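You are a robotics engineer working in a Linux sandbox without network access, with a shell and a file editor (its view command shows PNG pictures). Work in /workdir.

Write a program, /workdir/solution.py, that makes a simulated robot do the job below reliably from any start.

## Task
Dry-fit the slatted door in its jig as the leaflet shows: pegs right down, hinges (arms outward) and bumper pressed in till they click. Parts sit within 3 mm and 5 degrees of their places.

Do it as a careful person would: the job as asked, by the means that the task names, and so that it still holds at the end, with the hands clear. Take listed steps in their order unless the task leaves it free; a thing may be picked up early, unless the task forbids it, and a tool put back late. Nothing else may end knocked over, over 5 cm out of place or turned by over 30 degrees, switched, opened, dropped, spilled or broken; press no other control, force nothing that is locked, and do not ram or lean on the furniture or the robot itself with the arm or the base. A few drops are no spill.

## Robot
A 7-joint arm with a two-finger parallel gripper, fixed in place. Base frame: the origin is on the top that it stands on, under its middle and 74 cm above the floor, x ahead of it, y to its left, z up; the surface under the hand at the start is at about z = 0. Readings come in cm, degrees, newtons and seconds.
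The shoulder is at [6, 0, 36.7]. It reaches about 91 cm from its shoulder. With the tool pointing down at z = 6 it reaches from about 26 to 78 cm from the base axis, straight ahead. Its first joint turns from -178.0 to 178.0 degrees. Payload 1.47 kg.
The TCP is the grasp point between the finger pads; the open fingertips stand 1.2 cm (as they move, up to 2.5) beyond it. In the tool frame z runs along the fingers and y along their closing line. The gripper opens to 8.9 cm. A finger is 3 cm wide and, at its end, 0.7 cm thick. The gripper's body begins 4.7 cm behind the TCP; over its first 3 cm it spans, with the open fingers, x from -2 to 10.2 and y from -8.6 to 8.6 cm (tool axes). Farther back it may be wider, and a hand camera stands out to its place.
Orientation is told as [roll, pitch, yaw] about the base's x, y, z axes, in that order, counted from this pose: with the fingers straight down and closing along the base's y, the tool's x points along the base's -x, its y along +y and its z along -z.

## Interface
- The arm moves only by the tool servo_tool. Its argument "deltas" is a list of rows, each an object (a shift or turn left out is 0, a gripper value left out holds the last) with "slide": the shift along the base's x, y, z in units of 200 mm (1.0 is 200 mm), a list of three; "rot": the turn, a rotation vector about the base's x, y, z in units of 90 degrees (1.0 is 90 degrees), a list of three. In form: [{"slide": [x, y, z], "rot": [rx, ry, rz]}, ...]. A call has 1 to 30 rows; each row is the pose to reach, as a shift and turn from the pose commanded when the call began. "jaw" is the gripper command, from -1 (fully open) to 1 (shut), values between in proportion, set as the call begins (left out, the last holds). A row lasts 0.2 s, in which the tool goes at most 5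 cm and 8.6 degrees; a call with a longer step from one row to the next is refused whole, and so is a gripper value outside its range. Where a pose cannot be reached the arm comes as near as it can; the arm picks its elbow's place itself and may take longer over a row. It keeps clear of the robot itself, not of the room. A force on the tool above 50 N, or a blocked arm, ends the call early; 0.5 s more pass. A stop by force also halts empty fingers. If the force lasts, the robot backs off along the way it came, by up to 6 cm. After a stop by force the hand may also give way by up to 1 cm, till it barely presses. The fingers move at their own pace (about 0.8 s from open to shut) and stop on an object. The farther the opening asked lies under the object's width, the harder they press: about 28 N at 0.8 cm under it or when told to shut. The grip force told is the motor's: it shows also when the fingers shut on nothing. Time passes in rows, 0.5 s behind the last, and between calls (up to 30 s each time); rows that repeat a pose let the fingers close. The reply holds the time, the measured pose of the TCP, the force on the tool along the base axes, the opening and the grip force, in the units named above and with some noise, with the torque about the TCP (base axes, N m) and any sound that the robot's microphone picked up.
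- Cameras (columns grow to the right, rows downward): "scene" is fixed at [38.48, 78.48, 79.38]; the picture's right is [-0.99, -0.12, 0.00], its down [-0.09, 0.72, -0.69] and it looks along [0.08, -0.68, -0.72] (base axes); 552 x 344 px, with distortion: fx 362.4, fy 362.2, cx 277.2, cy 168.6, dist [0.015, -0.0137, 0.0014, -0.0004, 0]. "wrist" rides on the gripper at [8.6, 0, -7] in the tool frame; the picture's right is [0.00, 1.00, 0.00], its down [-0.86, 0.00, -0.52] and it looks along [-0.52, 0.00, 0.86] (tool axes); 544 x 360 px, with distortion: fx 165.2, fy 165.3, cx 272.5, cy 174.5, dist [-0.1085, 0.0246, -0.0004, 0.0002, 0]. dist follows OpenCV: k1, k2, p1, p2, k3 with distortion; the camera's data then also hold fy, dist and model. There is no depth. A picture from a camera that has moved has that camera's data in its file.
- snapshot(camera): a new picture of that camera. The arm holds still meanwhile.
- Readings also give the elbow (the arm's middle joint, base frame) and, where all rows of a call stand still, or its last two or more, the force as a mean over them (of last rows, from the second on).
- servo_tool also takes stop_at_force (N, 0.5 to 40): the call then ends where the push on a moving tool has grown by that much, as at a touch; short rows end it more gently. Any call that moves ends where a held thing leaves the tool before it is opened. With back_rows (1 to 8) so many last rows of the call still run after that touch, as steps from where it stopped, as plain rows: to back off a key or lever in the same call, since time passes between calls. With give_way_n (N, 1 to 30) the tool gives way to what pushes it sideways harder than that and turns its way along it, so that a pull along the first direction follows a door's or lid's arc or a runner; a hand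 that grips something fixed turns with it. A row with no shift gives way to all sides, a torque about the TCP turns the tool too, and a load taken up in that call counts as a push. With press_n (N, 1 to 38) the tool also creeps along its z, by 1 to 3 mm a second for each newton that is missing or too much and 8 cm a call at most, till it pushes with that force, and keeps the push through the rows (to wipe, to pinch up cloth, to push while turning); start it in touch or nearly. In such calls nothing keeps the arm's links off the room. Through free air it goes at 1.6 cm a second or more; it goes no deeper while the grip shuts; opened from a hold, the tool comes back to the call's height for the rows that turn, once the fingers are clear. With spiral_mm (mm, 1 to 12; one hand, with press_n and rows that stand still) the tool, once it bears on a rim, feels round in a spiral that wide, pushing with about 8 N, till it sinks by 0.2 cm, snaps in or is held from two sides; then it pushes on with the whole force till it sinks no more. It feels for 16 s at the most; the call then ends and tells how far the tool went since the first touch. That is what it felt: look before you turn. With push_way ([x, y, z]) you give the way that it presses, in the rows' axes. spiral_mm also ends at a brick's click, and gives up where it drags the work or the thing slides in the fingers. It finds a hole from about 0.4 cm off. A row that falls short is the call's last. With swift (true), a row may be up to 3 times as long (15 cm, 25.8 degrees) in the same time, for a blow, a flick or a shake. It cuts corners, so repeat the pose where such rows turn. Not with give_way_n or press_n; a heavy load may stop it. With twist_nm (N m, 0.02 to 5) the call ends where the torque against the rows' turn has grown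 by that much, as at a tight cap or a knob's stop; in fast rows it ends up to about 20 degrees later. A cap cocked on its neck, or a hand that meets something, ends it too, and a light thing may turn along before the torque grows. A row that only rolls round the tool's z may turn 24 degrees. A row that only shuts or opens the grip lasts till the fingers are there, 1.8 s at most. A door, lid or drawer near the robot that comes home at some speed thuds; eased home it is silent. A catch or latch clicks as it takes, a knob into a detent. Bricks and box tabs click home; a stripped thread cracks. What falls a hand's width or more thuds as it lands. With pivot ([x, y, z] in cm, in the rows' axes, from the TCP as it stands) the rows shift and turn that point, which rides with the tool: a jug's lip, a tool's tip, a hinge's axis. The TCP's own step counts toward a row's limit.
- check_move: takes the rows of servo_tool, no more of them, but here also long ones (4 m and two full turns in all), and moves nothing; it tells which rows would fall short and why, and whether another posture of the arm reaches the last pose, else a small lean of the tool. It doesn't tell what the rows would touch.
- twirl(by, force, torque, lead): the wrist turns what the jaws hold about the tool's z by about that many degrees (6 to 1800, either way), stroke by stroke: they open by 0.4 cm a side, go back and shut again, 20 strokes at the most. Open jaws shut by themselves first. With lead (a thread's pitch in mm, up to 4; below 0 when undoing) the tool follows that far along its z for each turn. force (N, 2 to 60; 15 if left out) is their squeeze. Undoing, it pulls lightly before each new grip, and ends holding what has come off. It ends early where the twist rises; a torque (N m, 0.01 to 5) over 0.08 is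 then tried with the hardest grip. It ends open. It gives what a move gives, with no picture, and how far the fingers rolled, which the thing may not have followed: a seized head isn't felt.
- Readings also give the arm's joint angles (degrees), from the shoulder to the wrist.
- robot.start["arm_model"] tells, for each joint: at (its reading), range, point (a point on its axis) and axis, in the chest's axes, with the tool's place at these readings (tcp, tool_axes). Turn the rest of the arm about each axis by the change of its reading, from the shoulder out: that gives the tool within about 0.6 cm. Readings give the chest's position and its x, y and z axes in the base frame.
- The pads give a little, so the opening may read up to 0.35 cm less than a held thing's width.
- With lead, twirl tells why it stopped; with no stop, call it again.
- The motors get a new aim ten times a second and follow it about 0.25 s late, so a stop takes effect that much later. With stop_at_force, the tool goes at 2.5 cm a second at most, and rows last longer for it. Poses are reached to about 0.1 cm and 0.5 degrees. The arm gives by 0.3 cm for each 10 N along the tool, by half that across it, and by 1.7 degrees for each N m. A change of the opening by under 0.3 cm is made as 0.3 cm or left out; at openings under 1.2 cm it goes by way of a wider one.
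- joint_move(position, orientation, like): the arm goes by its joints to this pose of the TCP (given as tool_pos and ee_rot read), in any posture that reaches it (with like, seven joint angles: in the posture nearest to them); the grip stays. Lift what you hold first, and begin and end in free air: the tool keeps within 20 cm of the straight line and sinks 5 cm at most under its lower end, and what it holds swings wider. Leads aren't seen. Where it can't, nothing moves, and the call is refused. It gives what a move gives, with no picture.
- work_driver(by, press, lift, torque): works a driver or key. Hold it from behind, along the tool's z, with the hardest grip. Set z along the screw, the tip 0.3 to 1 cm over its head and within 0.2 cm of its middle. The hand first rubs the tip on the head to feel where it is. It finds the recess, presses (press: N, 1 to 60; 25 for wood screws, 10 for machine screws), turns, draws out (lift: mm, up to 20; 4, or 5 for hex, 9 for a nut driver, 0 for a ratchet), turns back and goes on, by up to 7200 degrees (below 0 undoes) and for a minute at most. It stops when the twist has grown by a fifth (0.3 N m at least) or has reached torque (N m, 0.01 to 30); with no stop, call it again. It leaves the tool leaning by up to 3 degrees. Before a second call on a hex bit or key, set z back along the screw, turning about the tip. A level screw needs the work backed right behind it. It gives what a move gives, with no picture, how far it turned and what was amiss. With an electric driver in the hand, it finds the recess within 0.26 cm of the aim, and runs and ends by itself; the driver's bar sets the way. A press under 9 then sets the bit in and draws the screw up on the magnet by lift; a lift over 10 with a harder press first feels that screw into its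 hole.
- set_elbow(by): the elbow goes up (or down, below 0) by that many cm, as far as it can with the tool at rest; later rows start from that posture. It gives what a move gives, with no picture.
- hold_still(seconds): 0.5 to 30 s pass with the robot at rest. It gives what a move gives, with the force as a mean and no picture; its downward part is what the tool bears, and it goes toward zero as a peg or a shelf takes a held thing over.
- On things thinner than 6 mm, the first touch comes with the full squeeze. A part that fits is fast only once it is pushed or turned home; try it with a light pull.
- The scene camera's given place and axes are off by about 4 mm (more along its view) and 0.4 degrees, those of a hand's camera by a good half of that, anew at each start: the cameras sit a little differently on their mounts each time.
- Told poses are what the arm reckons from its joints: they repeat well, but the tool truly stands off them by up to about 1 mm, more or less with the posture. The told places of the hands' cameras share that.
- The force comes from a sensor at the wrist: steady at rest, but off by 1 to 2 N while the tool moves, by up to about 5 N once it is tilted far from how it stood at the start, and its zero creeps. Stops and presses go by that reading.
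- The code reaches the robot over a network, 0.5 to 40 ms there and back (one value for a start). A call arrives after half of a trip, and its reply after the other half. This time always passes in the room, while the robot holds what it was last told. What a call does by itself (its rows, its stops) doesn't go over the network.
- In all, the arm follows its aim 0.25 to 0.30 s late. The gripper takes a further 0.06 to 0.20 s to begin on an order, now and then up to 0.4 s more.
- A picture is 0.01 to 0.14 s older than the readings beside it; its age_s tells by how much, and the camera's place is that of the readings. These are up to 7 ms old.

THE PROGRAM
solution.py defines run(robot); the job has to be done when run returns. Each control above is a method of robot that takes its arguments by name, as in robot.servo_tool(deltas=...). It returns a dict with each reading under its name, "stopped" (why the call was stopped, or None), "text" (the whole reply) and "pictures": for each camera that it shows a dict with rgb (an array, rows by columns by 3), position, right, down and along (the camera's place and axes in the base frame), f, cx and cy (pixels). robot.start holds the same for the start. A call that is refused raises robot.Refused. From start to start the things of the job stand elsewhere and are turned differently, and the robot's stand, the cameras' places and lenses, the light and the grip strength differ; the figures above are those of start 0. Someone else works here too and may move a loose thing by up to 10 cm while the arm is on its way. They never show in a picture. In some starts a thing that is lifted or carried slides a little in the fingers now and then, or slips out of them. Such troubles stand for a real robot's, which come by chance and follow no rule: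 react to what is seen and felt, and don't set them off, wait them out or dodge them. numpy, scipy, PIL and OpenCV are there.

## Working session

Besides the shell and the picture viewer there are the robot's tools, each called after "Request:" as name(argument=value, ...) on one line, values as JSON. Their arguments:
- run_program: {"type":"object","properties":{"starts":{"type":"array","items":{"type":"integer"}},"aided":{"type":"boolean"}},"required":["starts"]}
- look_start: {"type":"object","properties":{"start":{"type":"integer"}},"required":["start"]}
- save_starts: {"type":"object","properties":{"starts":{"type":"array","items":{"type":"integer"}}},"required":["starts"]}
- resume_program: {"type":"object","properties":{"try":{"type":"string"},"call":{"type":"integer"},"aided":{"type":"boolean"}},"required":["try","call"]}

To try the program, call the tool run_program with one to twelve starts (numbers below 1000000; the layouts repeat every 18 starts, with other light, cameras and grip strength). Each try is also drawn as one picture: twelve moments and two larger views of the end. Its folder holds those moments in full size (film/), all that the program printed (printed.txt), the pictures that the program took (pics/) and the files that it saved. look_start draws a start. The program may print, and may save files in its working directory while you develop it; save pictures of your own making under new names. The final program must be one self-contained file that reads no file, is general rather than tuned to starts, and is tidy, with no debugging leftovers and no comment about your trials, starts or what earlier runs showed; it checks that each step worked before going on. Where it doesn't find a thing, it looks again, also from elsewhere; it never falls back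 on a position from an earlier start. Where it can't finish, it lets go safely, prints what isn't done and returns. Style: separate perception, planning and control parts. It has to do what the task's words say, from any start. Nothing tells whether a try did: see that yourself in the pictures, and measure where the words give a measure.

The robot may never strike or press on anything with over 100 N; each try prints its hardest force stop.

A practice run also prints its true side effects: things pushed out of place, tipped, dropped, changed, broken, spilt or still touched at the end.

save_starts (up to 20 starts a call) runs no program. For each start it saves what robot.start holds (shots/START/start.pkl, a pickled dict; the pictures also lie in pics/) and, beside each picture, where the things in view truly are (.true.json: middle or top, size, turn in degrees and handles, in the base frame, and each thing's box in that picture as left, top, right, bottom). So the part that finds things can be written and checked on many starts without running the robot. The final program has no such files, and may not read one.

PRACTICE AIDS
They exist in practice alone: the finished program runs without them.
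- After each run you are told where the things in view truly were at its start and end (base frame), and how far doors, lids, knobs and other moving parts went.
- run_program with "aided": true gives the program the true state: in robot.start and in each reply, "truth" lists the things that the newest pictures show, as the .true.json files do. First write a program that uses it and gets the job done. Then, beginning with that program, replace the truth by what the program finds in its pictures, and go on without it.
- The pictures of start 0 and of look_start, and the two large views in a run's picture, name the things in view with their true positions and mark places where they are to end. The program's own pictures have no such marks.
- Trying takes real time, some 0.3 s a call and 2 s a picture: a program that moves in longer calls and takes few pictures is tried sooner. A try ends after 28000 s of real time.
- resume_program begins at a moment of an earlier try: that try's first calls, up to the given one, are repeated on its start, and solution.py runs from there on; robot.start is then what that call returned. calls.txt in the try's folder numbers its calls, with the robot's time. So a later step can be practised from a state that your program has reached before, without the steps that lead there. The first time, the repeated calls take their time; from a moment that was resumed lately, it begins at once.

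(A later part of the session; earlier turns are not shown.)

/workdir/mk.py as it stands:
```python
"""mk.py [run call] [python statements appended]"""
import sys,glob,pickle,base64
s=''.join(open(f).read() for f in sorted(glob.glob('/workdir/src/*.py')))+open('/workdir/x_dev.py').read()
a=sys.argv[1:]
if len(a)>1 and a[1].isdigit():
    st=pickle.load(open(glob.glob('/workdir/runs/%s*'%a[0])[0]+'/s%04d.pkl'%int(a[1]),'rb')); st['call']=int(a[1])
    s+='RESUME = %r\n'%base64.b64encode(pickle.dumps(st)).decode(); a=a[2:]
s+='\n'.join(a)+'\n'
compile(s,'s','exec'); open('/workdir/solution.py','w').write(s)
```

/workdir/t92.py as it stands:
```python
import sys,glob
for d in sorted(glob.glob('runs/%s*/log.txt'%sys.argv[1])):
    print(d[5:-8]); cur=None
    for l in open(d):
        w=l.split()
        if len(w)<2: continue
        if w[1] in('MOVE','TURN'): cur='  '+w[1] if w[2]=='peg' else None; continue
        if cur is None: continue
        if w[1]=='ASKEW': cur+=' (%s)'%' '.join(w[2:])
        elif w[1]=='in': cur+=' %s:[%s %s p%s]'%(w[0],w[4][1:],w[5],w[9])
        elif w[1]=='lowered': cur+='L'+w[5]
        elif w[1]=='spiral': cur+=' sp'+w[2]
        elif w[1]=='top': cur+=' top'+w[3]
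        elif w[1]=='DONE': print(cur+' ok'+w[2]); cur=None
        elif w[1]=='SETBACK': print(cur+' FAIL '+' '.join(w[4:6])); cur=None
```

```bash
cd /workdir; python3 t92.py 041; grep -h "SETBACK" runs/041*/log.txt; grep -h "^[0-9]* door" runs/041*/log.txt
```

```text
041_start1011
  MOVE (-0.2 0.1 -5) 170:[-0.08 0.00 p4.5]L0.14 top0.08 ok4
  MOVE (-0.2 0.2 -8) 196:[-0.14 0.00 p8.2]L1.96 202:[-0.14 0.00 p4.5]L0.18 top0.10 ok5
  MOVE (0 0 0) 227:[-0.16 0.00 p1.3]L-0.05 top0.06 ok6
  MOVE (0.4 0.35 -4) 255:[-0.71 0.00 p1.6]L2.13 261:[-0.43 0.00 p3.5]L0.01 top0.11 ok7
041_start1015
  MOVE (-0.2 0.1 -5) 139:[0.11 0.00 p4.1]L0.15 top0.04 ok4
  MOVE (0.2 0.2 -8) 163:[-0.28 0.00 p7.6]L1.84 169:[-0.28 0.00 p7.6]L0.19 top0.07 ok5
  MOVE (0 0 0) 195:[-0.05 0.00 p1.0]L0.01 top0.05 ok6
  MOVE (-0.4 0.35 4) 222:[0.14 0.00 p-4.5]L2.15 228:[0.50 0.00 p-1.3]L-0.04 top0.08 ok7
041_start1017
  MOVE (0.2 0.1 5) 152:[-0.07 0.00 p-5.4]L0.19 top0.06 ok4
  MOVE (0.2 0.2 -8) 177:[-0.44 0.00 p4.5]L0.24 top0.06 ok5
  MOVE (0 0 0) 202:[0.19 0.00 p0.3]L0.06 top0.12 ok6
  MOVE (0.4 0.35 4) 233:[-0.47 0.00 p-6.0]L2.24 239:[-0.10 0.00 p-3.2]L-0.06 top0.12 ok7
041_start1020
  MOVE (-0.2 0.1 5) 189:[0.43 0.00 p-5.4]L0.12 top0.03 ok4
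  MOVE (-0.2 0.2 8) 213:[0.53 0.00 p-7.9]L0.18 top0.03 ok5
  MOVE (0 0 0) 237:[0.20 0.00 p0.0]L0.02 top0.06 ok6
  MOVE (-0.4 0.35 4) 264:[0.11 0.00 p-6.0]L2.16 270:[0.45 0.00 p-3.5]L0.74 top0.09 ok7
67 SETBACK the bumper stile is not as it was seen
90 SETBACK the rail slipped out
137 SETBACK the rail is not as it was seen
286 door 1.81 1.78 1.84 1.99 2.09 2.04 1.33 2.23
252 door 1.92 1.83 1.84 2.09 2.46 1.69 1.31 2.10
265 door 1.84 1.69 1.74 2.04 2.06 1.82 1.12 2.04
294 door 1.82 1.65 1.76 2.03 2.18 1.46 1.06 2.06
```

View /workdir/runs/041_start1015/film.png

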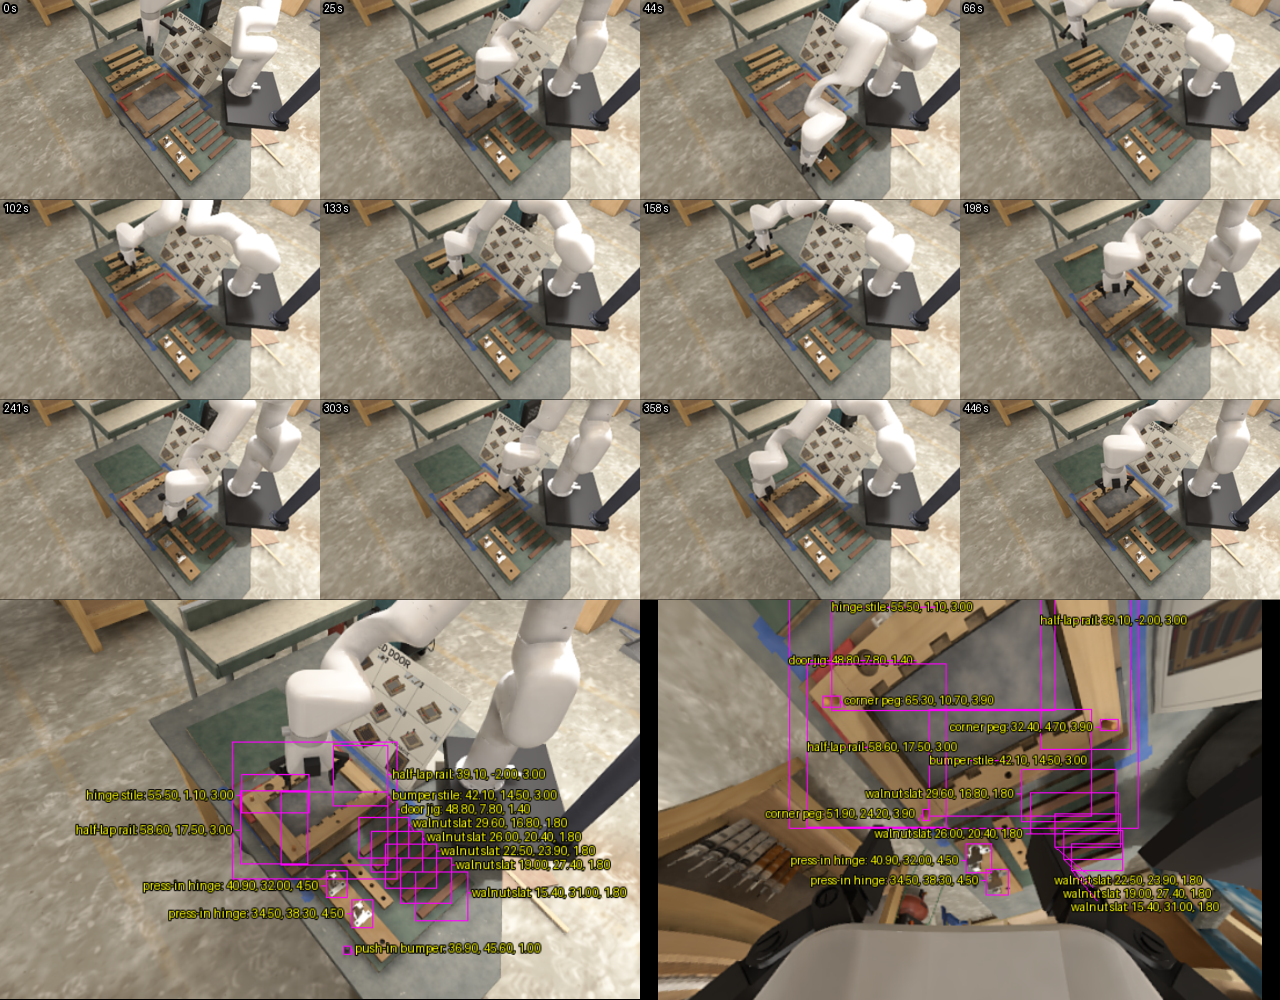

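```bash
cd /workdir && rm -rf src_041 && cp -r src src_041 && python3 mk.py 'MAXSET=30' && python3 -c "import solution"
```

```text
(no output)
```

Request:
run_program(starts=[166,167,169,172,177,179])

```text
start 166: the program ran to its end; ended at 1078 s after 591 calls; force stops 0; side effects: none; picture: runs/042_start166/film.png
truly, at the start (base frame, cm): door jig middle [52.3, 11.3, 1.4], turned 135.0 degrees; hinge stile middle [72.4, -8.1, 2.1], turned 135.0 degrees; bumper stile middle [66.8, -2.4, 2.1], turned 135.0 degrees; half-lap rail middle [76.5, -15.0, 2.1], turned -135.0 degrees; half-lap rail middle [81.8, -20.3, 2.1], turned -135.0 degrees; walnut slat middle [34.8, 20.2, 1.8], turned -147.0 degrees; walnut slat middle [29.6, 23.9, 1.8], turned -135.0 degrees; walnut slat middle [26.0, 27.4, 1.8], turned -135.0 degrees; walnut slat middle [22.5, 31.0, 1.8], turned -135.0 degrees; walnut slat middle [19.0, 34.5, 1.8], turned -135.0 degrees; corner peg middle [41.4, 28.6, 3.0], turned 135.0 degrees; corner peg middle [38.5, 31.5, 3.0], turned 135.0 degrees; corner peg middle [35.7, 34.3, 3.0], turned 135.0 degrees; corner peg middle [32.9, 37.1, 3.0], turned 135.0 degrees; press-in hinge middle [51.6, 37.9, 2.1], turned 18.0 degrees; press-in hinge middle [38.0, 41.9, 4.5], turned 135.0 degrees
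truly, at the end (base frame, cm): door jig middle [52.3, 11.3, 1.4], turned 135.0 degrees; hinge stile middle [59.0, 4.6, 3.0], turned 135.0 degrees; bumper stile middle [45.6, 18.1, 3.0], turned 135.0 degrees; half-lap rail middle [42.6, 1.6, 3.0], turned 135.0 degrees; half-lap rail middle [62.1, 21.0, 3.0], turned 135.0 degrees; walnut slat middle [58.2, 17.2, 3.3], turned 135.0 degrees; walnut slat middle [55.2, 14.3, 3.3], turned 135.0 degrees; walnut slat middle [52.3, 11.3, 3.3], turned -45.0 degrees; walnut slat middle [49.4, 8.3, 3.3], turned -45.0 degrees; walnut slat middle [46.4, 5.4, 3.3], turned -45.0 degrees; corner peg middle [35.9, 8.3, 3.9], turned 135.0 degrees; corner peg middle [68.8, 14.3, 3.9], turned 135.0 degrees; corner peg middle [55.3, 27.8, 3.9], turned 135.0 degrees; press-in hinge middle [64.9, 9.7, 5.9], turned 135.0 degrees; press-in hinge middle [53.8, -1.3, 5.9], turned 136.0 degrees; push-in bumper middle [45.2, 18.5, 4.0], turned -105.0 degrees
Done: the door is dry-fitted.
calls 591 real 2430 cpu 116 setbacks 0

start 167: the program ran to its end; ended at 1272 s after 643 calls; force stops 0; side effects: none; picture: runs/042_start167/film.png
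truly, at the start (base frame, cm): door jig middle [30.0, -24.0, 1.4], turned 90.0 degrees; hinge stile middle [27.9, -52.4, 2.1], turned 89.0 degrees; bumper stile middle [28.0, -44.4, 2.1], turned 89.0 degrees; half-lap rail middle [25.7, -60.2, 2.1], turned 179.0 degrees; half-lap rail middle [26.7, -68.1, 2.1], turned -10.0 degrees; walnut slat middle [22.8, -4.0, 1.8], turned 180.0 degrees; walnut slat middle [22.8, 1.0, 1.8], turned 180.0 degrees; walnut slat middle [22.8, 6.0, 1.8], turned 180.0 degrees; walnut slat middle [22.8, 11.0, 1.8], turned 180.0 degrees; walnut slat middle [22.8, 16.0, 1.8], turned 180.0 degrees; corner peg middle [34.5, 4.0, 3.0], turned 90.0 degrees; corner peg middle [34.5, 8.0, 3.0], turned 90.0 degrees; press-in hinge middle [48.4, -4.9, 2.2], turned 0.0 degrees; press-in hinge middle [41.5, 7.7, 4.5], turned 90.0 degrees; push-in bumper middle [46.0, 15.8, 2.0], turned 96.0 degrees; slat parts board middle [30.0, 6.0, 1.3], turned 90.0 degrees
truly, at the end (base frame, cm): door jig middle [30.0, -24.0, 1.4], turned 90.0 degrees; hinge stile middle [30.0, -33.5, 3.0], turned 90.0 degrees; bumper stile middle [30.0, -14.5, 3.0], turned 90.0 degrees; half-lap rail middle [16.3, -23.9, 3.0], turned 90.0 degrees; half-lap rail middle [43.8, -24.0, 3.0], turned -90.0 degrees; walnut slat middle [38.4, -24.0, 3.3], turned -90.0 degrees; walnut slat middle [34.2, -24.0, 3.3], turned -90.0 degrees; walnut slat middle [30.0, -24.0, 3.3], turned -90.0 degrees; walnut slat middle [25.9, -24.0, 3.3], turned -90.0 degrees; walnut slat middle [21.7, -23.9, 3.3], turned 90.0 degrees; corner peg middle [16.3, -14.4, 3.9], turned 90.0 degrees; corner peg middle [43.8, -14.4, 3.9], turned -77.0 degrees; corner peg middle [43.8, -33.5, 3.9], turned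 90.0 degrees; press-in hinge middle [37.8, -34.0, 5.9], turned 90.0 degrees; press-in hinge middle [22.2, -34.0, 5.9], turned 90.0 degrees; push-in bumper middle [30.0, -13.9, 4.0], turned 164.0 degrees
Done: the door is dry-fitted.
calls 643 real 2665 cpu 186 setbacks 2

start 169: the program ran to its end; ended at 907 s after 511 calls; force stops 0; side effects: none; picture: runs/042_start169/film.png
truly, at the start (base frame, cm): door jig middle [48.8, 7.8, 1.4], turned 135.0 degrees; hinge stile middle [68.2, -13.8, 2.1], turned 132.0 degrees; bumper stile middle [62.9, -7.9, 2.1], turned 132.0 degrees; half-lap rail middle [72.0, -21.0, 2.1], turned -138.0 degrees; half-lap rail middle [77.0, -26.5, 2.1], turned -138.0 degrees; walnut slat middle [29.6, 16.8, 1.8], turned -135.0 degrees; walnut slat middle [26.0, 20.4, 1.8], turned -135.0 degrees; walnut slat middle [22.5, 23.9, 1.8], turned -135.0 degrees; walnut slat middle [19.0, 27.4, 1.8], turned -135.0 degrees; walnut slat middle [15.4, 31.0, 1.8], turned -135.0 degrees; press-in hinge middle [40.9, 32.0, 4.5], turned 135.0 degrees; press-in hinge middle [34.5, 38.3, 4.5], turned 135.0 degrees; push-in bumper middle [36.7, 45.5, 1.0], turned 24.0 degrees; slat parts board middle [27.6, 29.0, 1.3], turned 135.0 degrees
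truly, at the end (base frame, cm): door jig middle [48.8, 7.8, 1.4], turned 135.0 degrees; hinge stile middle [55.5, 1.1, 3.0], turned 135.0 degrees; bumper stile middle [42.0, 14.5, 3.0], turned 135.0 degrees; half-lap rail middle [39.1, -1.9, 3.0], turned 135.0 degrees; half-lap rail middle [58.5, 17.5, 3.0], turned 135.0 degrees; walnut slat middle [54.7, 13.7, 3.3], turned 135.0 degrees; walnut slat middle [51.8, 10.7, 3.3], turned 135.0 degrees; walnut slat middle [48.9, 7.7, 3.3], turned -45.0 degrees; walnut slat middle [45.9, 4.9, 3.3], turned 135.0 degrees; walnut slat middle [42.8, 1.9, 3.3], turned 135.0 degrees; corner peg middle [45.8, -8.7, 3.9], turned 101.0 degrees; corner peg middle [32.3, 4.8, 3.9], turned 135.0 degrees; corner peg middle [65.2, 10.8, 3.9], turned 139.0 degrees; corner peg middle [51.8, 24.2, 3.9], turned 135.0 degrees; press-in hinge middle [50.4, -4.8, 5.9], turned 135.0 degrees; press-in hinge middle [61.4, 6.2, 5.9], turned 135.0 degrees
Done: the door is dry-fitted.
calls 511 real 2128 cpu 71 setbacks 0

start 172: the program ran to its end; ended at 1079 s after 576 calls; force stops 0; side effects: none; picture: runs/042_start172/film.png
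truly, at the start (base frame, cm): door jig middle [48.8, 7.8, 1.4], turned 135.0 degrees; hinge stile middle [68.9, -11.6, 2.1], turned 135.0 degrees; bumper stile middle [63.2, -6.0, 2.1], turned 135.0 degrees; half-lap rail middle [73.0, -18.5, 2.1], turned -135.0 degrees; half-lap rail middle [82.1, -22.4, 2.1], turned -143.0 degrees; walnut slat middle [29.6, 16.8, 1.8], turned -135.0 degrees; walnut slat middle [26.0, 20.4, 1.8], turned -135.0 degrees; walnut slat middle [22.5, 23.9, 1.8], turned -135.0 degrees; walnut slat middle [19.0, 27.4, 1.8], turned -135.0 degrees; walnut slat middle [15.4, 31.0, 1.8], turned -135.0 degrees; corner peg middle [37.8, 25.1, 3.0], turned 135.0 degrees; corner peg middle [35.0, 27.9, 3.0], turned 135.0 degrees; corner peg middle [32.2, 30.8, 3.0], turned 135.0 degrees; corner peg middle [29.4, 33.6, 3.0], turned 135.0 degrees; press-in hinge middle [46.5, 34.9, 2.0], turned 68.0 degrees; press-in hinge middle [34.5, 38.3, 4.5], turned 135.0 degrees
truly, at the end (base frame, cm): door jig middle [48.8, 7.8, 1.4], turned 135.0 degrees; hinge stile middle [55.5, 1.0, 3.0], turned 135.0 degrees; bumper stile middle [42.1, 14.5, 3.0], turned 135.0 degrees; half-lap rail middle [39.0, -2.0, 3.0], turned 135.0 degrees; half-lap rail middle [58.5, 17.5, 3.0], turned 135.0 degrees; walnut slat middle [54.7, 13.6, 3.3], turned -45.0 degrees; walnut slat middle [51.8, 10.7, 3.3], turned -45.0 degrees; walnut slat middle [48.8, 7.8, 3.3], turned -45.0 degrees; walnut slat middle [45.9, 4.8, 3.3], turned -45.0 degrees; walnut slat middle [42.9, 2.0, 3.3], turned -45.0 degrees; corner peg middle [45.8, -8.7, 3.9], turned 135.0 degrees; corner peg middle [32.3, 4.8, 3.9], turned 135.0 degrees; corner peg middle [65.2, 10.8, 3.9], turned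 137.0 degrees; corner peg middle [51.8, 24.2, 3.9], turned 135.0 degrees; press-in hinge middle [61.4, 6.2, 5.9], turned 135.0 degrees; press-in hinge middle [50.3, -4.8, 5.9], turned 135.0 degrees
Done: the door is dry-fitted.
calls 576 real 2426 cpu 80 setbacks 1

start 177: the program ran to its end; ended at 1111 s after 605 calls; force stops 0; side effects: none; picture: runs/042_start177/film.png
truly, at the start (base frame, cm): door jig middle [48.8, 7.8, 1.4], turned 135.0 degrees; hinge stile middle [69.2, -12.9, 2.1], turned 137.0 degrees; bumper stile middle [63.4, -7.5, 2.1], turned 137.0 degrees; half-lap rail middle [73.6, -19.7, 2.1], turned -133.0 degrees; half-lap rail middle [79.1, -24.8, 2.1], turned -133.0 degrees; walnut slat middle [29.6, 16.8, 1.8], turned -135.0 degrees; walnut slat middle [26.0, 20.4, 1.8], turned -135.0 degrees; walnut slat middle [22.5, 23.9, 1.8], turned -135.0 degrees; walnut slat middle [19.0, 27.4, 1.8], turned -135.0 degrees; walnut slat middle [15.4, 31.0, 1.8], turned -135.0 degrees; corner peg middle [37.8, 25.1, 3.0], turned 135.0 degrees; corner peg middle [35.0, 27.9, 3.0], turned 135.0 degrees; corner peg middle [32.2, 30.8, 3.0], turned 135.0 degrees; corner peg middle [29.4, 33.6, 3.0], turned 135.0 degrees; press-in hinge middle [46.5, 35.3, 1.6], turned 132.0 degrees; press-in hinge middle [38.7, 42.9, 2.0], turned 67.0 degrees
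truly, at the end (base frame, cm): door jig middle [48.8, 7.8, 1.4], turned 135.0 degrees; hinge stile middle [55.5, 1.0, 3.0], turned 135.0 degrees; bumper stile middle [42.1, 14.5, 3.0], turned 135.0 degrees; half-lap rail middle [39.1, -2.0, 3.0], turned -45.0 degrees; half-lap rail middle [58.5, 17.5, 3.0], turned 135.0 degrees; walnut slat middle [54.6, 13.7, 3.3], turned -45.0 degrees; walnut slat middle [51.8, 10.7, 3.3], turned 135.0 degrees; walnut slat middle [48.8, 7.8, 3.3], turned -45.0 degrees; walnut slat middle [45.8, 4.9, 3.3], turned 135.0 degrees; walnut slat middle [43.1, 1.7, 3.9], turned -45.0 degrees; corner peg middle [45.8, -8.7, 3.9], turned 135.0 degrees; corner peg middle [32.3, 4.8, 3.9], turned 137.0 degrees; corner peg middle [65.2, 10.8, 3.9], turned 134.0 degrees; corner peg middle [51.8, 24.3, 3.9], turned 135.0 degrees; press-in hinge middle [50.3, -4.8, 5.9], turned 136.0 degrees; press-in hinge middle [61.3, 6.2, 5.9], turned 136.0 degrees
Done: the door is dry-fitted.
calls 605 real 2501 cpu 106 setbacks 2

start 179: the program ran to its end; ended at 927 s after 526 calls; force stops 0; side effects: none; picture: runs/042_start179/film.png
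truly, at the start (base frame, cm): door jig middle [52.3, 11.3, 1.4], turned 135.0 degrees; hinge stile middle [72.4, -8.1, 2.1], turned 135.0 degrees; bumper stile middle [66.8, -2.4, 2.1], turned 135.0 degrees; half-lap rail middle [76.5, -15.0, 2.1], turned -135.0 degrees; half-lap rail middle [81.8, -20.3, 2.1], turned -135.0 degrees; walnut slat middle [33.4, 20.7, 1.8], turned -135.0 degrees; walnut slat middle [29.8, 24.2, 1.8], turned -135.0 degrees; walnut slat middle [26.3, 27.7, 1.8], turned -135.0 degrees; walnut slat middle [22.7, 31.3, 1.8], turned -135.0 degrees; walnut slat middle [19.2, 34.8, 1.8], turned -135.0 degrees; corner peg middle [41.6, 29.0, 3.0], turned 135.0 degrees; corner peg middle [38.8, 31.8, 3.0], turned 135.0 degrees; corner peg middle [36.0, 34.6, 3.0], turned 135.0 degrees; corner peg middle [33.1, 37.4, 3.0], turned 135.0 degrees; press-in hinge middle [44.7, 35.8, 4.5], turned 135.0 degrees; press-in hinge middle [40.3, 48.9, 2.0], turned 75.0 degrees
truly, at the end (base frame, cm): door jig middle [52.3, 11.3, 1.4], turned 135.0 degrees; hinge stile middle [59.1, 4.6, 3.0], turned 135.0 degrees; bumper stile middle [45.6, 18.1, 3.0], turned 135.0 degrees; half-lap rail middle [42.6, 1.6, 3.0], turned 135.0 degrees; half-lap rail middle [62.1, 21.0, 3.0], turned 135.0 degrees; walnut slat middle [58.3, 17.2, 3.3], turned 135.0 degrees; walnut slat middle [55.4, 14.2, 3.3], turned 135.0 degrees; walnut slat middle [52.4, 11.3, 3.3], turned -45.0 degrees; walnut slat middle [49.4, 8.4, 3.3], turned 135.0 degrees; walnut slat middle [46.5, 5.4, 3.3], turned -45.0 degrees; corner peg middle [49.3, -5.1, 3.9], turned 138.0 degrees; corner peg middle [35.9, 8.3, 3.9], turned 135.0 degrees; corner peg middle [68.8, 14.3, 3.9], turned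 135.0 degrees; corner peg middle [55.3, 27.8, 3.9], turned 138.0 degrees; press-in hinge middle [53.9, -1.3, 5.9], turned 135.0 degrees; press-in hinge middle [64.9, 9.8, 5.9], turned 135.0 degrees
Done: the door is dry-fitted.
calls 526 real 2201 cpu 70 setbacks 1
```

```bash
cd /workdir; grep -n "slat\|SETBACK\|door\|review\|doubt" runs/042_start177/log.txt | cut -c1-220 | tail -50; python3 t92.py 042
```

```text
8:44 stock slat 0.68(40.0,7.1,1.9 T1) 0.65(35.0,7.3,1.6 T2) 0.65(25.0,7.2,1.7 T4) 0.64(30.0,7.1,1.8 T2) 0.63(20.0,7.2,1.8 T0) 0.38(25.0,1.9,1.7 T4) 0.27(30.0,1.7,1.7 T2) 0.15(34.4,1.8,1.8 T1) 0.13(34.5,10.5,1.6 T3)
14:44    slat 0.68(40.0,7.2,1.8 T0) 0.65(35.0,7.2,1.8 T0) 0.65(25.0,7.1,1.8 T0) 0.64(30.0,7.1,1.8 T0) 0.63(20.0,7.2,1.8 T0)
40:108 review [0.73] [0.01 -0.01 -0.00 | 0.0 0.0 0.0] 0.02
46:129 SETBACK the rail slipped out
51:147 SETBACK the rail slipped out
104:279 MOVE slat 0.76 [20.04 7.19 4.01 | -180.0 -0.0 -89.9]
105:283 last look slat 0.63 moved 0.10 0.3
109:296   home? slat 0.68 True [-0.07 0.01 -0.00 | 0.0 0.0 -179.9] 0.08
110:296 DONE 8 slat 548.7
111:296 MOVE slat 0.76 [24.97 7.15 4.00 | -180.0 -0.0 -90.0]
112:300 last look slat 0.62 moved 0.16 0.1
116:314   home? slat 0.66 True [0.09 -0.00 -0.00 | 0.0 0.0 0.1] 0.09
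117:314 DONE 9 slat 579.7
118:314 MOVE slat 0.76 [30.02 7.13 4.02 | -180.0 -0.0 -89.8]
119:318 last look slat 0.59 moved 0.01 0.1
123:332   home? slat 0.70 True [-0.17 0.04 -0.00 | -0.0 0.0 -179.8] 0.18
124:332 DONE 10 slat 611.4
125:332 MOVE slat 0.76 [35.04 7.18 4.01 | 180.0 -0.0 -90.1]
126:336 last look slat 0.63 moved 0.05 0.3
131:351   home? slat 0.71 True [0.14 0.01 -0.00 | 0.0 0.0 -0.0] 0.14
132:351 DONE 11 slat 653.7
133:361 review [0.69] [0.04 -0.01 -0.00 | -0.0 -0.0 -0.1] 0.09
134:361 MOVE slat 0.76 [39.97 7.19 4.03 | 180.0 -0.0 -90.0]
135:365 last look slat 0.55 moved 0.11 0.2
141:381   home? slat 0.49 True [0.28 -0.05 -0.00 | -0.0 -0.0 179.3] 0.32
142:381 DONE 12 slat 708.3
143:391 review [0.67] [0.01 -0.00 -0.00 | -0.0 -0.0 -0.1] 0.04
203:578 review [0.65] [0.04 -0.01 -0.00 | -0.0 -0.0 -0.0] 0.05
204:578 door 1.72 1.83 1.75 2.11 2.34 1.58 1.28 2.24 1.18 1.55 1.58 1.58 0.09 1.43 1.41 3.01
205:584 doubt 12 0.18995215969618479
206:590 inspect slat 0.45(0.1,8.4,3.2 T0) 0.40(-0.1,-4.2,3.2 T1) 0.38(4.3,8.3,3.3 T7)
207:592   home? slat 0.57 True [0.06 -0.20 -0.00 | 0.0 0.0 1.4] 0.40
208:595   home? slat 0.50 False [0.06 -0.12 0.11 | 0.1 0.2 1.7] 0.40
209:595 DONE 12 slat 1094.8
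210:604 review [0.65] [-0.01 0.01 0.00 | -0.0 -0.0 -0.0] 0.03
211:604 door 1.57 1.90 1.79 2.04 2.02 1.87 2.13 1.66 1.51 1.00 1.61 1.41 0.74 1.45 1.64 2.48
042_start166
  MOVE 141:[-0.04 0.00 p0.6]L0.05 top0.09 ok4
  MOVE 166:[0.05 0.00 p-2.2]L0.04 top0.06 ok5
  MOVE 191:[0.13 0.00 p1.0]L-0.02 top0.06 ok6
  MOVE 219:[0.11 0.00 p2.2]L0.03 top0.09 ok7
042_start167
  MOVE 141:[0.04 0.00 p0.6]L0.10 top0.05 ok4
  MOVE 165:[-0.06 0.00 p-1.3]L0.10 top0.13 ok5
  MOVE FAIL slipped out
  MOVE 212:[0.06 0.00 p0.6]L0.05 top0.05 ok6
  MOVE 270:[0.14 0.00 p1.9]L0.09 top0.08 ok7
042_start169
  MOVE 128:[-0.11 0.00 p-0.3]L0.05 top0.07 ok4
  MOVE 152:[-0.11 0.00 p-1.0]L0.02 top0.05 ok5
  MOVE 176:[0.16 0.00 p0.0]L0.04 top0.06 ok6
  MOVE 203:[0.11 0.00 p0.3]L0.03 top0.08 ok7
042_start172
  MOVE 186:[-0.09 0.00 p1.6]L0.12 top0.13 ok4
  MOVE 210:[0.05 0.00 p1.6]L0.04 top0.08 ok5
  MOVE 235:[-0.10 0.00 p1.3]L-0.00 top0.01 ok6
  MOVE 262:[0.05 0.00 p1.0]L-0.07 top0.01 ok7
042_start177
  MOVE 186:[0.07 0.00 p1.0]L0.06 top0.03 ok4
  MOVE 212:[0.16 0.00 p3.8]L0.02 top0.03 ok5
  MOVE 237:[0.11 0.00 p1.0]L0.02 top0.04 ok6
  MOVE 265:[0.04 0.00 p0.0]L0.03 top0.06 ok7
042_start179
  MOVE 177:[0.14 0.00 p0.0]L0.02 top0.05 ok4
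  MOVE 202:[-0.02 0.00 p-3.2]L0.04 top0.03 ok5
  MOVE 227:[0.15 0.00 p1.0]L0.01 top0.07 ok6
  MOVE 255:[0.22 0.00 p3.2]L0.73 top0.10 ok7
```

View /workdir/runs/042_start177/film.png

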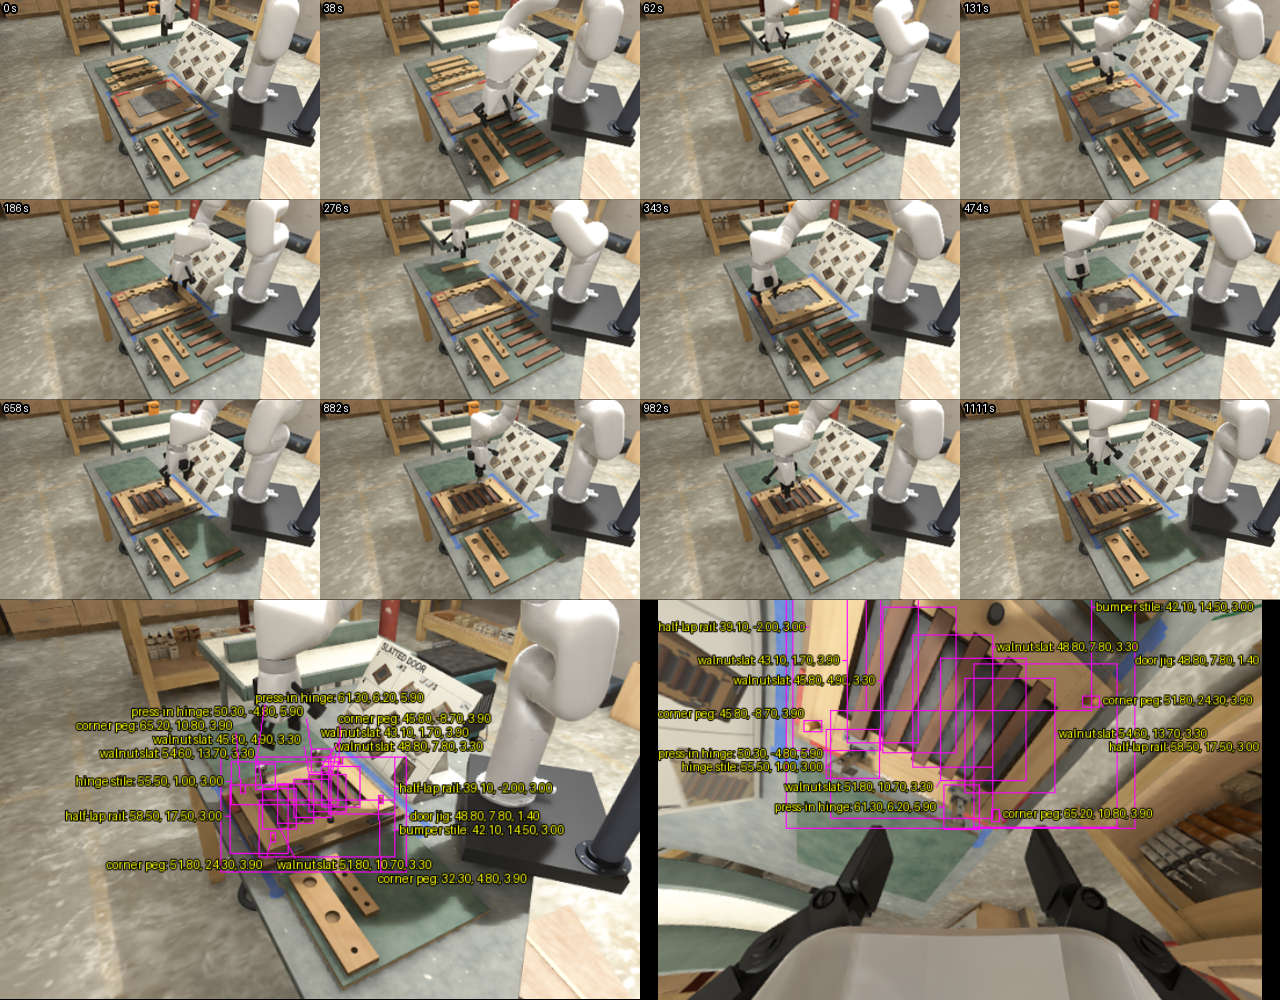

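```bash
cd /workdir && sed -n '125,143p' runs/042_start177/log.txt | cut -c1-220; grep -E "^(36[5-9]|37[0-9]|38[01]) " runs/042_start177/trace.txt | cut -c1-330; ls runs/042_start177 | grep -E "s03[678]|s05[89]"; sed -n 45,240p src/30_bench.py
```

```text
332 MOVE slat 0.76 [35.04 7.18 4.01 | 180.0 -0.0 -90.1]
336 last look slat 0.63 moved 0.05 0.3
338 gripped 1.99 of 2.00 [0.21 0.23 0.  ] off 0.05 0.31
343 in hand 0.66 [-0.01 0.02 -0.01 | 0.0 -0.5 0.0] drift 0.09 0.04 jig 0.49
345   lowered True [-0.04 0.03 0.57 | 0.0 0.1 -0.1] [ 0.4 -0.3  0. ] [-0.03, -0.01, 0.01]
346   spiral -0.11 [ 0.47 -0.65  7.54] stopped in row 5: it sank and bears again, or is h
351   home? slat 0.71 True [0.14 0.01 -0.00 | 0.0 0.0 -0.0] 0.14
351 DONE 11 slat 653.7
361 review [0.69] [0.04 -0.01 -0.00 | -0.0 -0.0 -0.1] 0.09
361 MOVE slat 0.76 [39.97 7.19 4.03 | 180.0 -0.0 -90.0]
365 last look slat 0.55 moved 0.11 0.2
367 gripped 1.99 of 2.00 [ 0.04 -0.06 -0.32] off 0.07 0.06
372   slid? 0.51 0.68 [0.26 -0.00 0.38 | 0.0 -5.2 -0.1]
372 in hand 0.68 [0.26 -0.00 0.38 | 0.0 -5.2 -0.1] drift 0.08 0.04 jig 0.58
375   lowered True [-0.05 0.00 0.82 | 0.1 0.5 0.1] [-0.1  0.2  0.1] [-0.06, 0.06, 0.07]
376   spiral 0.22 [-1.51  0.64  6.71] stopped in row 5: it sank and bears again, or is h
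381   home? slat 0.49 True [0.28 -0.05 -0.00 | -0.0 -0.0 179.3] 0.32
381 DONE 12 slat 708.3
391 review [0.67] [0.01 -0.00 -0.00 | -0.0 -0.0 -0.1] 0.04
366 17 {'stop_at_force': 7} [15.49 31.08 4.10 | -179.9 -0.0 44.8] [15.54, 31.04, 4.14] [ 0.1  0.1 -0.5] 3.12 [ 33.6  24.7  27.1 151.2 -59.6  12.7  72.6] []
367 1 {'jaw': 1.0} [15.49 31.08 4.10 | -179.9 -0.0 44.8] [15.54, 31.04, 4.13] [ 0.04 -0.06 -0.32] 1.99 [ 33.6  24.7  27.1 151.2 -59.6  12.7  72.6] []
368 4 {} [15.49 31.08 6.00 | -179.9 -0.0 44.8] [15.54, 31.02, 5.97] [ 0.5  0.4 -0.2] 1.99 [ 28.1  20.7  33.9 153.5 -51.6  14.4  66.1] []
369 30 {} [33.73 11.62 14.00 | -180.0 -0.1 104.8] [33.74, 11.59, 14.01] [ 0.5  0.2 -0.2] 1.99 [  4.5  -8.6  19.8 163.    6.2  25.5 -86.1] []
370 16 {} [42.85 1.88 7.56 | -180.0 -0.1 134.8] [42.83, 1.86, 7.54] [ 0.4  0.4 -0.5] 1.99 [  -3.5   16.2    5.3  149.2   -5.4   14.9 -127.9] []
373 1 {} [43.11 1.68 7.26 | 180.0 -5.2 134.6] [43.19, 1.62, 7.37] [0.2 0.3 1.5] 1.99 [ -10.    17.9   10.5  145.9    1.1   19.8 -135.7] []
374 1 {} [43.11 1.68 7.26 | 180.0 -5.2 134.6] [43.19, 1.64, 7.34] [0.3 0.  3.2] 1.99 [  -9.7   17.9   10.2  146.     0.8   19.5 -135.2] []
375 16 {'stop_at_force': 8} [43.11 1.68 5.37 | 180.0 -5.2 134.6] [43.12, 1.66, 6.69] [-0.1  0.2  0.1] 1.99 [  -9.6   19.2   10.1  145.9    0.4   18.4 -135.1] ["stopped in row 10: the force on the tool changed by as much as was asked; the commanded pose now lies on the row's line, as far along as the tool got"]
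376 5 {'press_n': 10, 'push_way': [0, 0, -1], 'spiral_mm': 2.5} [43.11 1.68 6.69 | 180.0 -5.2 134.6] [43.11, 1.69, 6.09] [-1.51  0.64  6.71] 1.99 [  -7.4   20.     8.2  146.5   -2.    15.9 -132.6] ['the tool went since the first touch: [-0.04, 0.03, -0.6]', 'stopped in row 5: it sank and bears again, or is held from two sides; t
377 1 {'jaw': 0.3033707865168539} [43.11 1.69 6.09 | 180.0 -3.2 134.8] [43.12, 1.69, 6.09] [ 0.24  0.38 -0.38] 3.08 [  -7.5   20.1    8.2  146.5   -2.    15.9 -132.6] []
378 4 {} [43.19 1.61 8.09 | 180.0 -3.2 134.8] [43.15, 1.61, 8.03] [ 0.3  0.3 -0.6] 3.08 [  -8.6   16.1    9.4  147.    -0.9   19.3 -133.4] []
379 1 {} [43.31 1.49 11.08 | 180.0 -3.2 134.8] [43.29, 1.5, 11.15] [ 0.1  0.1 -0.1] 3.08 [  -9.8   10.1   10.9  147.3    1.    24.9 -134.7] []
s0365.pkl
s0365_last.jpg
s0372.pkl
s0372_held.jpg
s0381.pkl
s0381_check.jpg
s0590.pkl
s0590_slat.jpg
s0592.pkl
s0592_check.jpg
s0595.pkl
s0595_check.jpg
KINDS = (HINGE_STILES, BUMPER_STILES, RAILS, SLATS, PEGS, HINGES, BUMPERS)
LOOKALIKES = {HINGE_STILES: BUMPER_STILE, BUMPER_STILES: HINGE_STILE}


class Part(Body):
    """A part as last seen. A vague one has been seen from too far to tell how it lies."""

    def __init__(self, kind, pose):
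        super().__init__(kind.shape, pose)
        self.kind, self.score, self.seat = kind, 0.0, None
        self.is_level = self.is_vague = False

    @property
    def middle(self):
        return apply(self.pose, self.shape.middle)

    @property
    def is_on_table(self):
        return self.middle[2] < self.kind.rests[0][2, 3] + 0.4


class Seat:
    """Where a part belongs in the jig. It follows its bearers: (seat, spot in the jig's frame)."""

    def __init__(self, kind, drawn, bearers=()):
        self.kind, self.drawn, self.bearers = kind, drawn, bearers
        self.part, self.clicked = None, False

    @property
    def is_open(self):
        return not self.part and all(seat.part for seat, _ in self.bearers)

    def pose(self, jig):
        step = np.zeros(6)
        if self.bearers and all(seat.part for seat, _ in self.bearers):
            drawn = np.array([spot for _, spot in self.bearers], float)
            truly = np.array([apply(inverse(jig.pose) @ seat.part.pose @ inverse(seat.drawn), spot)
                              for seat, spot in self.bearers])
            step[:2] = (truly - drawn).mean(0)[:2]
            if not self.kind.shape.is_round:
                step[5] = np.radians(wrap(heading(truly[1] - truly[0]) - heading(drawn[1] - drawn[0])))
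        return jig.pose @ moved(self.drawn, step)

    def holds(self, part, jig):
        """Whether the part, as last seen, sits here. A small one may still stand proud."""
        pose = self.pose(jig)
        if not self.kind.is_small:
            return part.shape.apart(part.pose, pose) < 0.4
        spun = abs(np.degrees(difference(part.pose, pose)[5]))
        return part.shape.apart(part.pose, pose) < 0.7 and (part.shape.is_round or spun < 3.5)

    def book(self, part, jig):
        pose = self.pose(jig)
        twin = min(part.shape.twins, key=lambda twin: gap(part.pose @ twin, pose)[1])
        part.pose, part.seat, self.part = pose if self.kind.is_small else part.pose @ twin, self, part

    def clear(self):
        self.part.seat = self.part = None


def leaflet_steps():
    """The seats in the leaflet's order."""
    left = Seat(HINGE_STILES, shift(-9.5, 0, 2.9))
    right = Seat(BUMPER_STILES, shift(9.5, 0, 2.9) @ HALF_TURN)
    rails = {y: Seat(RAILS, shift(0, y, 2.9), [(left, (-9.5, y, 2.9)), (right, (9.5, y, 2.9))])
             for y in (13.75, -13.75)}
    pegs = [Seat(PEGS, shift(x, y, 3.8), [(stile, (x, y, 2.9)), (rails[y], (x, y, 3.8))])
            for y in rails for x, stile in ((-9.5, left), (9.5, right))]
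    slats = [Seat(SLATS, shift(0, y, 3.18), [(left, (-7.5, y, 3.8)), (right, (7.5, y, 3.8))]) for y in SLAT_ROWS]
    hinges = [Seat(HINGES, shift(-10.2, y, 3.8), [(left, (-10.2, y + end, 3.8)) for end in (-1, 1)])
              for y in (7.8, -7.8)]
    bumper = Seat(BUMPERS, shift(10.1, 0, 3.8), [(right, (10.1, 0, 3.8))])
    return [left, right, *rails.values(), *pegs, *slats, *hinges, bumper]


class Bench:
    """The jig, the boards and the parts, as last seen. origin is where the jig stood at first."""

    def __init__(self):
        self.stand, self.jig, self.boards, self.parts = Body(ROBOT_STAND, np.eye(4)), None, [], []
        self.seats, self.origin, self.jig_in_doubt = leaflet_steps(), None, False

    @property
    def fixtures(self):
        return [self.jig, *self.boards]

    @property
    def bodies(self):
        return [self.stand, *self.fixtures, *self.parts]

    @property
    def door(self):
        """The wooden parts that are in their seats."""
        return [part for part in self.parts if part.seat and not part.kind.is_small]

    @property
    def landmarks(self):
        """What stands still and shows sharp edges."""
        return [body for body in self.fixtures if body.shape is not FRAME_BOARD] + self.door

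    def sockets(self, kind):
        """The poses at which something holds a part of the kind: on the slat board, and in the jig."""
        return ([board.pose @ socket for board in self.boards if board.shape is SLAT_BOARD for socket in kind.sockets]
                + [seat.pose(self.jig) for seat in self.seats if seat.kind is kind and seat.is_open])

    def at(self, x, y, z=0.0):
        return apply(self.jig.pose, (x, y, z))

    def around(self, point, reach):
        """The stretch of the bench within reach of a point."""
        x, y, _ = apply(inverse(self.jig.pose), point)
        return x - reach, x + reach, y - reach, y + reach

    def loose(self, kind):
        return [part for part in self.parts if part.kind is kind and not part.seat]

    def missing(self, kind):
        return kind.count - sum(part.kind is kind for part in self.parts)

    def room(self, points, but=()):
        """How far each point stays from the table, the leaflet (it leans back behind the jig) and all else."""
        x, y, z = apply(inverse(self.origin), points).T
        result = np.minimum(z, np.max([(21.8 - y) * 0.866 + z * 0.5, z - 27, -39 - x], axis=0))
        middle = points.mean(0)
        reach = np.linalg.norm(points - middle, axis=1).max() + 3
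        for body in self.bodies:
            if body not in but and body.distance(middle[None], 0)[0] < reach:
                result = np.minimum(result, body.distance(points))
        return result

    def ground(self, spots):
        """The height of what a part would lie on, at these spots in the jig's frame."""
        points = apply(self.jig.pose, np.c_[spots.reshape(-1, 2), np.zeros(spots.size // 2)])
        heights = np.zeros(len(points))
        for height in (1.2, 2.0, 2.55, 3.8):
            for body in self.fixtures + [part for part in self.parts if part.seat]:
                heights[body.distance(points + (height - 0.3) * Z, 0) < 0] = height
        return heights.reshape(spots.shape[:-1])

    def masks(self, views):
        """For each view, the pixels that the known things do not explain. Something may lie on the door."""
        whole = [part for part in self.parts if part not in self.door]
        return [view.clear(whole, self.fixtures + self.door) for view in views]

    def rate(self, part, views, masks=None):
        """How well the views bear the part out at its pose, from 0 to 1."""
        others = [body for body in self.bodies if body is not part]
        borne = support(part, views, others, masks)
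        if part.kind in LOOKALIKES and support(Body(LOOKALIKES[part.kind], part.pose), views, others, masks) > borne:
            return 0.0
        if part.kind is BUMPERS and borne > 0.2:
            borne *= (stands_out(part, views, others) / 0.75) ** 2
        if not part.kind.is_small and borne > 0.2 and self.jig.distance(part.middle[None])[0] < 3:
            behind = [body for body in (self.jig, *self.door) if body is not part]
            borne *= min(1.0, 1.25 * (1 - shows_through(part, views, behind, others)))
        return borne * np.sqrt(colour_match(part, views, others))

    def is_hidden(self, part, view):
        """Whether a small part lies mostly behind other things, so that the view tells little of it."""
        others = [body for body in self.bodies if body is not part]
        return part.kind.is_small and view.sees(apply(part.pose, part.shape.cloud), others).mean() < 0.45

    def rests_soundly(self, part):
        """Whether the part lies before the leaflet's stand, and neither floats nor sticks in something."""
        room = self.room(apply(part.pose, part.shape.cloud), [part])
        return apply(inverse(self.origin), part.middle)[1] < 19 and room.min() < 0.5 and np.mean(room < -0.3) < 0.1

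    def level(self, part, views):
        """Sets the part squarely on what is under it, in one of its rests, if the views fit that as well."""
        part.pose = max((part.pose @ twin for twin in part.shape.twins), key=lambda pose: round(pose[2, 2], 3))
        local, others = inverse(self.jig.pose) @ part.pose, [body for body in self.bodies if body is not part]
        tilt, (x, y, _) = lean(local[:3, 2]), apply(local, part.shape.middle)
        floor, poses = self.ground(apply(local, part.shape.cloud)[:, :2]).max(), []
        if tilt < 20:
            holes = [inverse(self.jig.pose) @ pose for pose in self.sockets(part.kind)]
            heights = [hole[2, 3] for hole in holes if np.linalg.norm(hole[:3, 3] - local[:3, 3]) < 0.7]
            poses = [frame(local[:3, 0], Z, (*local[:2, 3], [*heights, floor + part.kind.rests[0][2, 3]][0]))]
        elif part.shape.is_round:
            poses = [shift(x, y, floor) @ turn(Z, heading(local[:3, 2])) @ rest for rest in part.kind.rests
                     if abs(lean(rest[:3, 2]) - tilt) < 17]
        best, part.is_level = 0.86 * support(part, views, others), False
        for pose in poses:
            trial = Part(part.kind, self.jig.pose @ pose)
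            if abs(trial.middle[2] - part.middle[2]) < (0.6 if tilt < 20 else 0.35):
                fit(trial, views, FLAT, (3, 2), others)
                borne = support(trial, views, others)
                if borne > best:
                    best, part.pose, part.is_level = borne, trial.pose, True

    def refit(self, part, views, belief=spread(0.3, 0.3, 5, 5)):
        """Follows a known part into new views. Returns whether they show it."""
        before = part.pose
        fit(part, views, FLAT if part.is_level else belief, (4, 3, 2), self.bodies)
        part.score = self.rate(part, views)
        if part.score < 0.9 * part.kind.trust:
            part.pose = before
```

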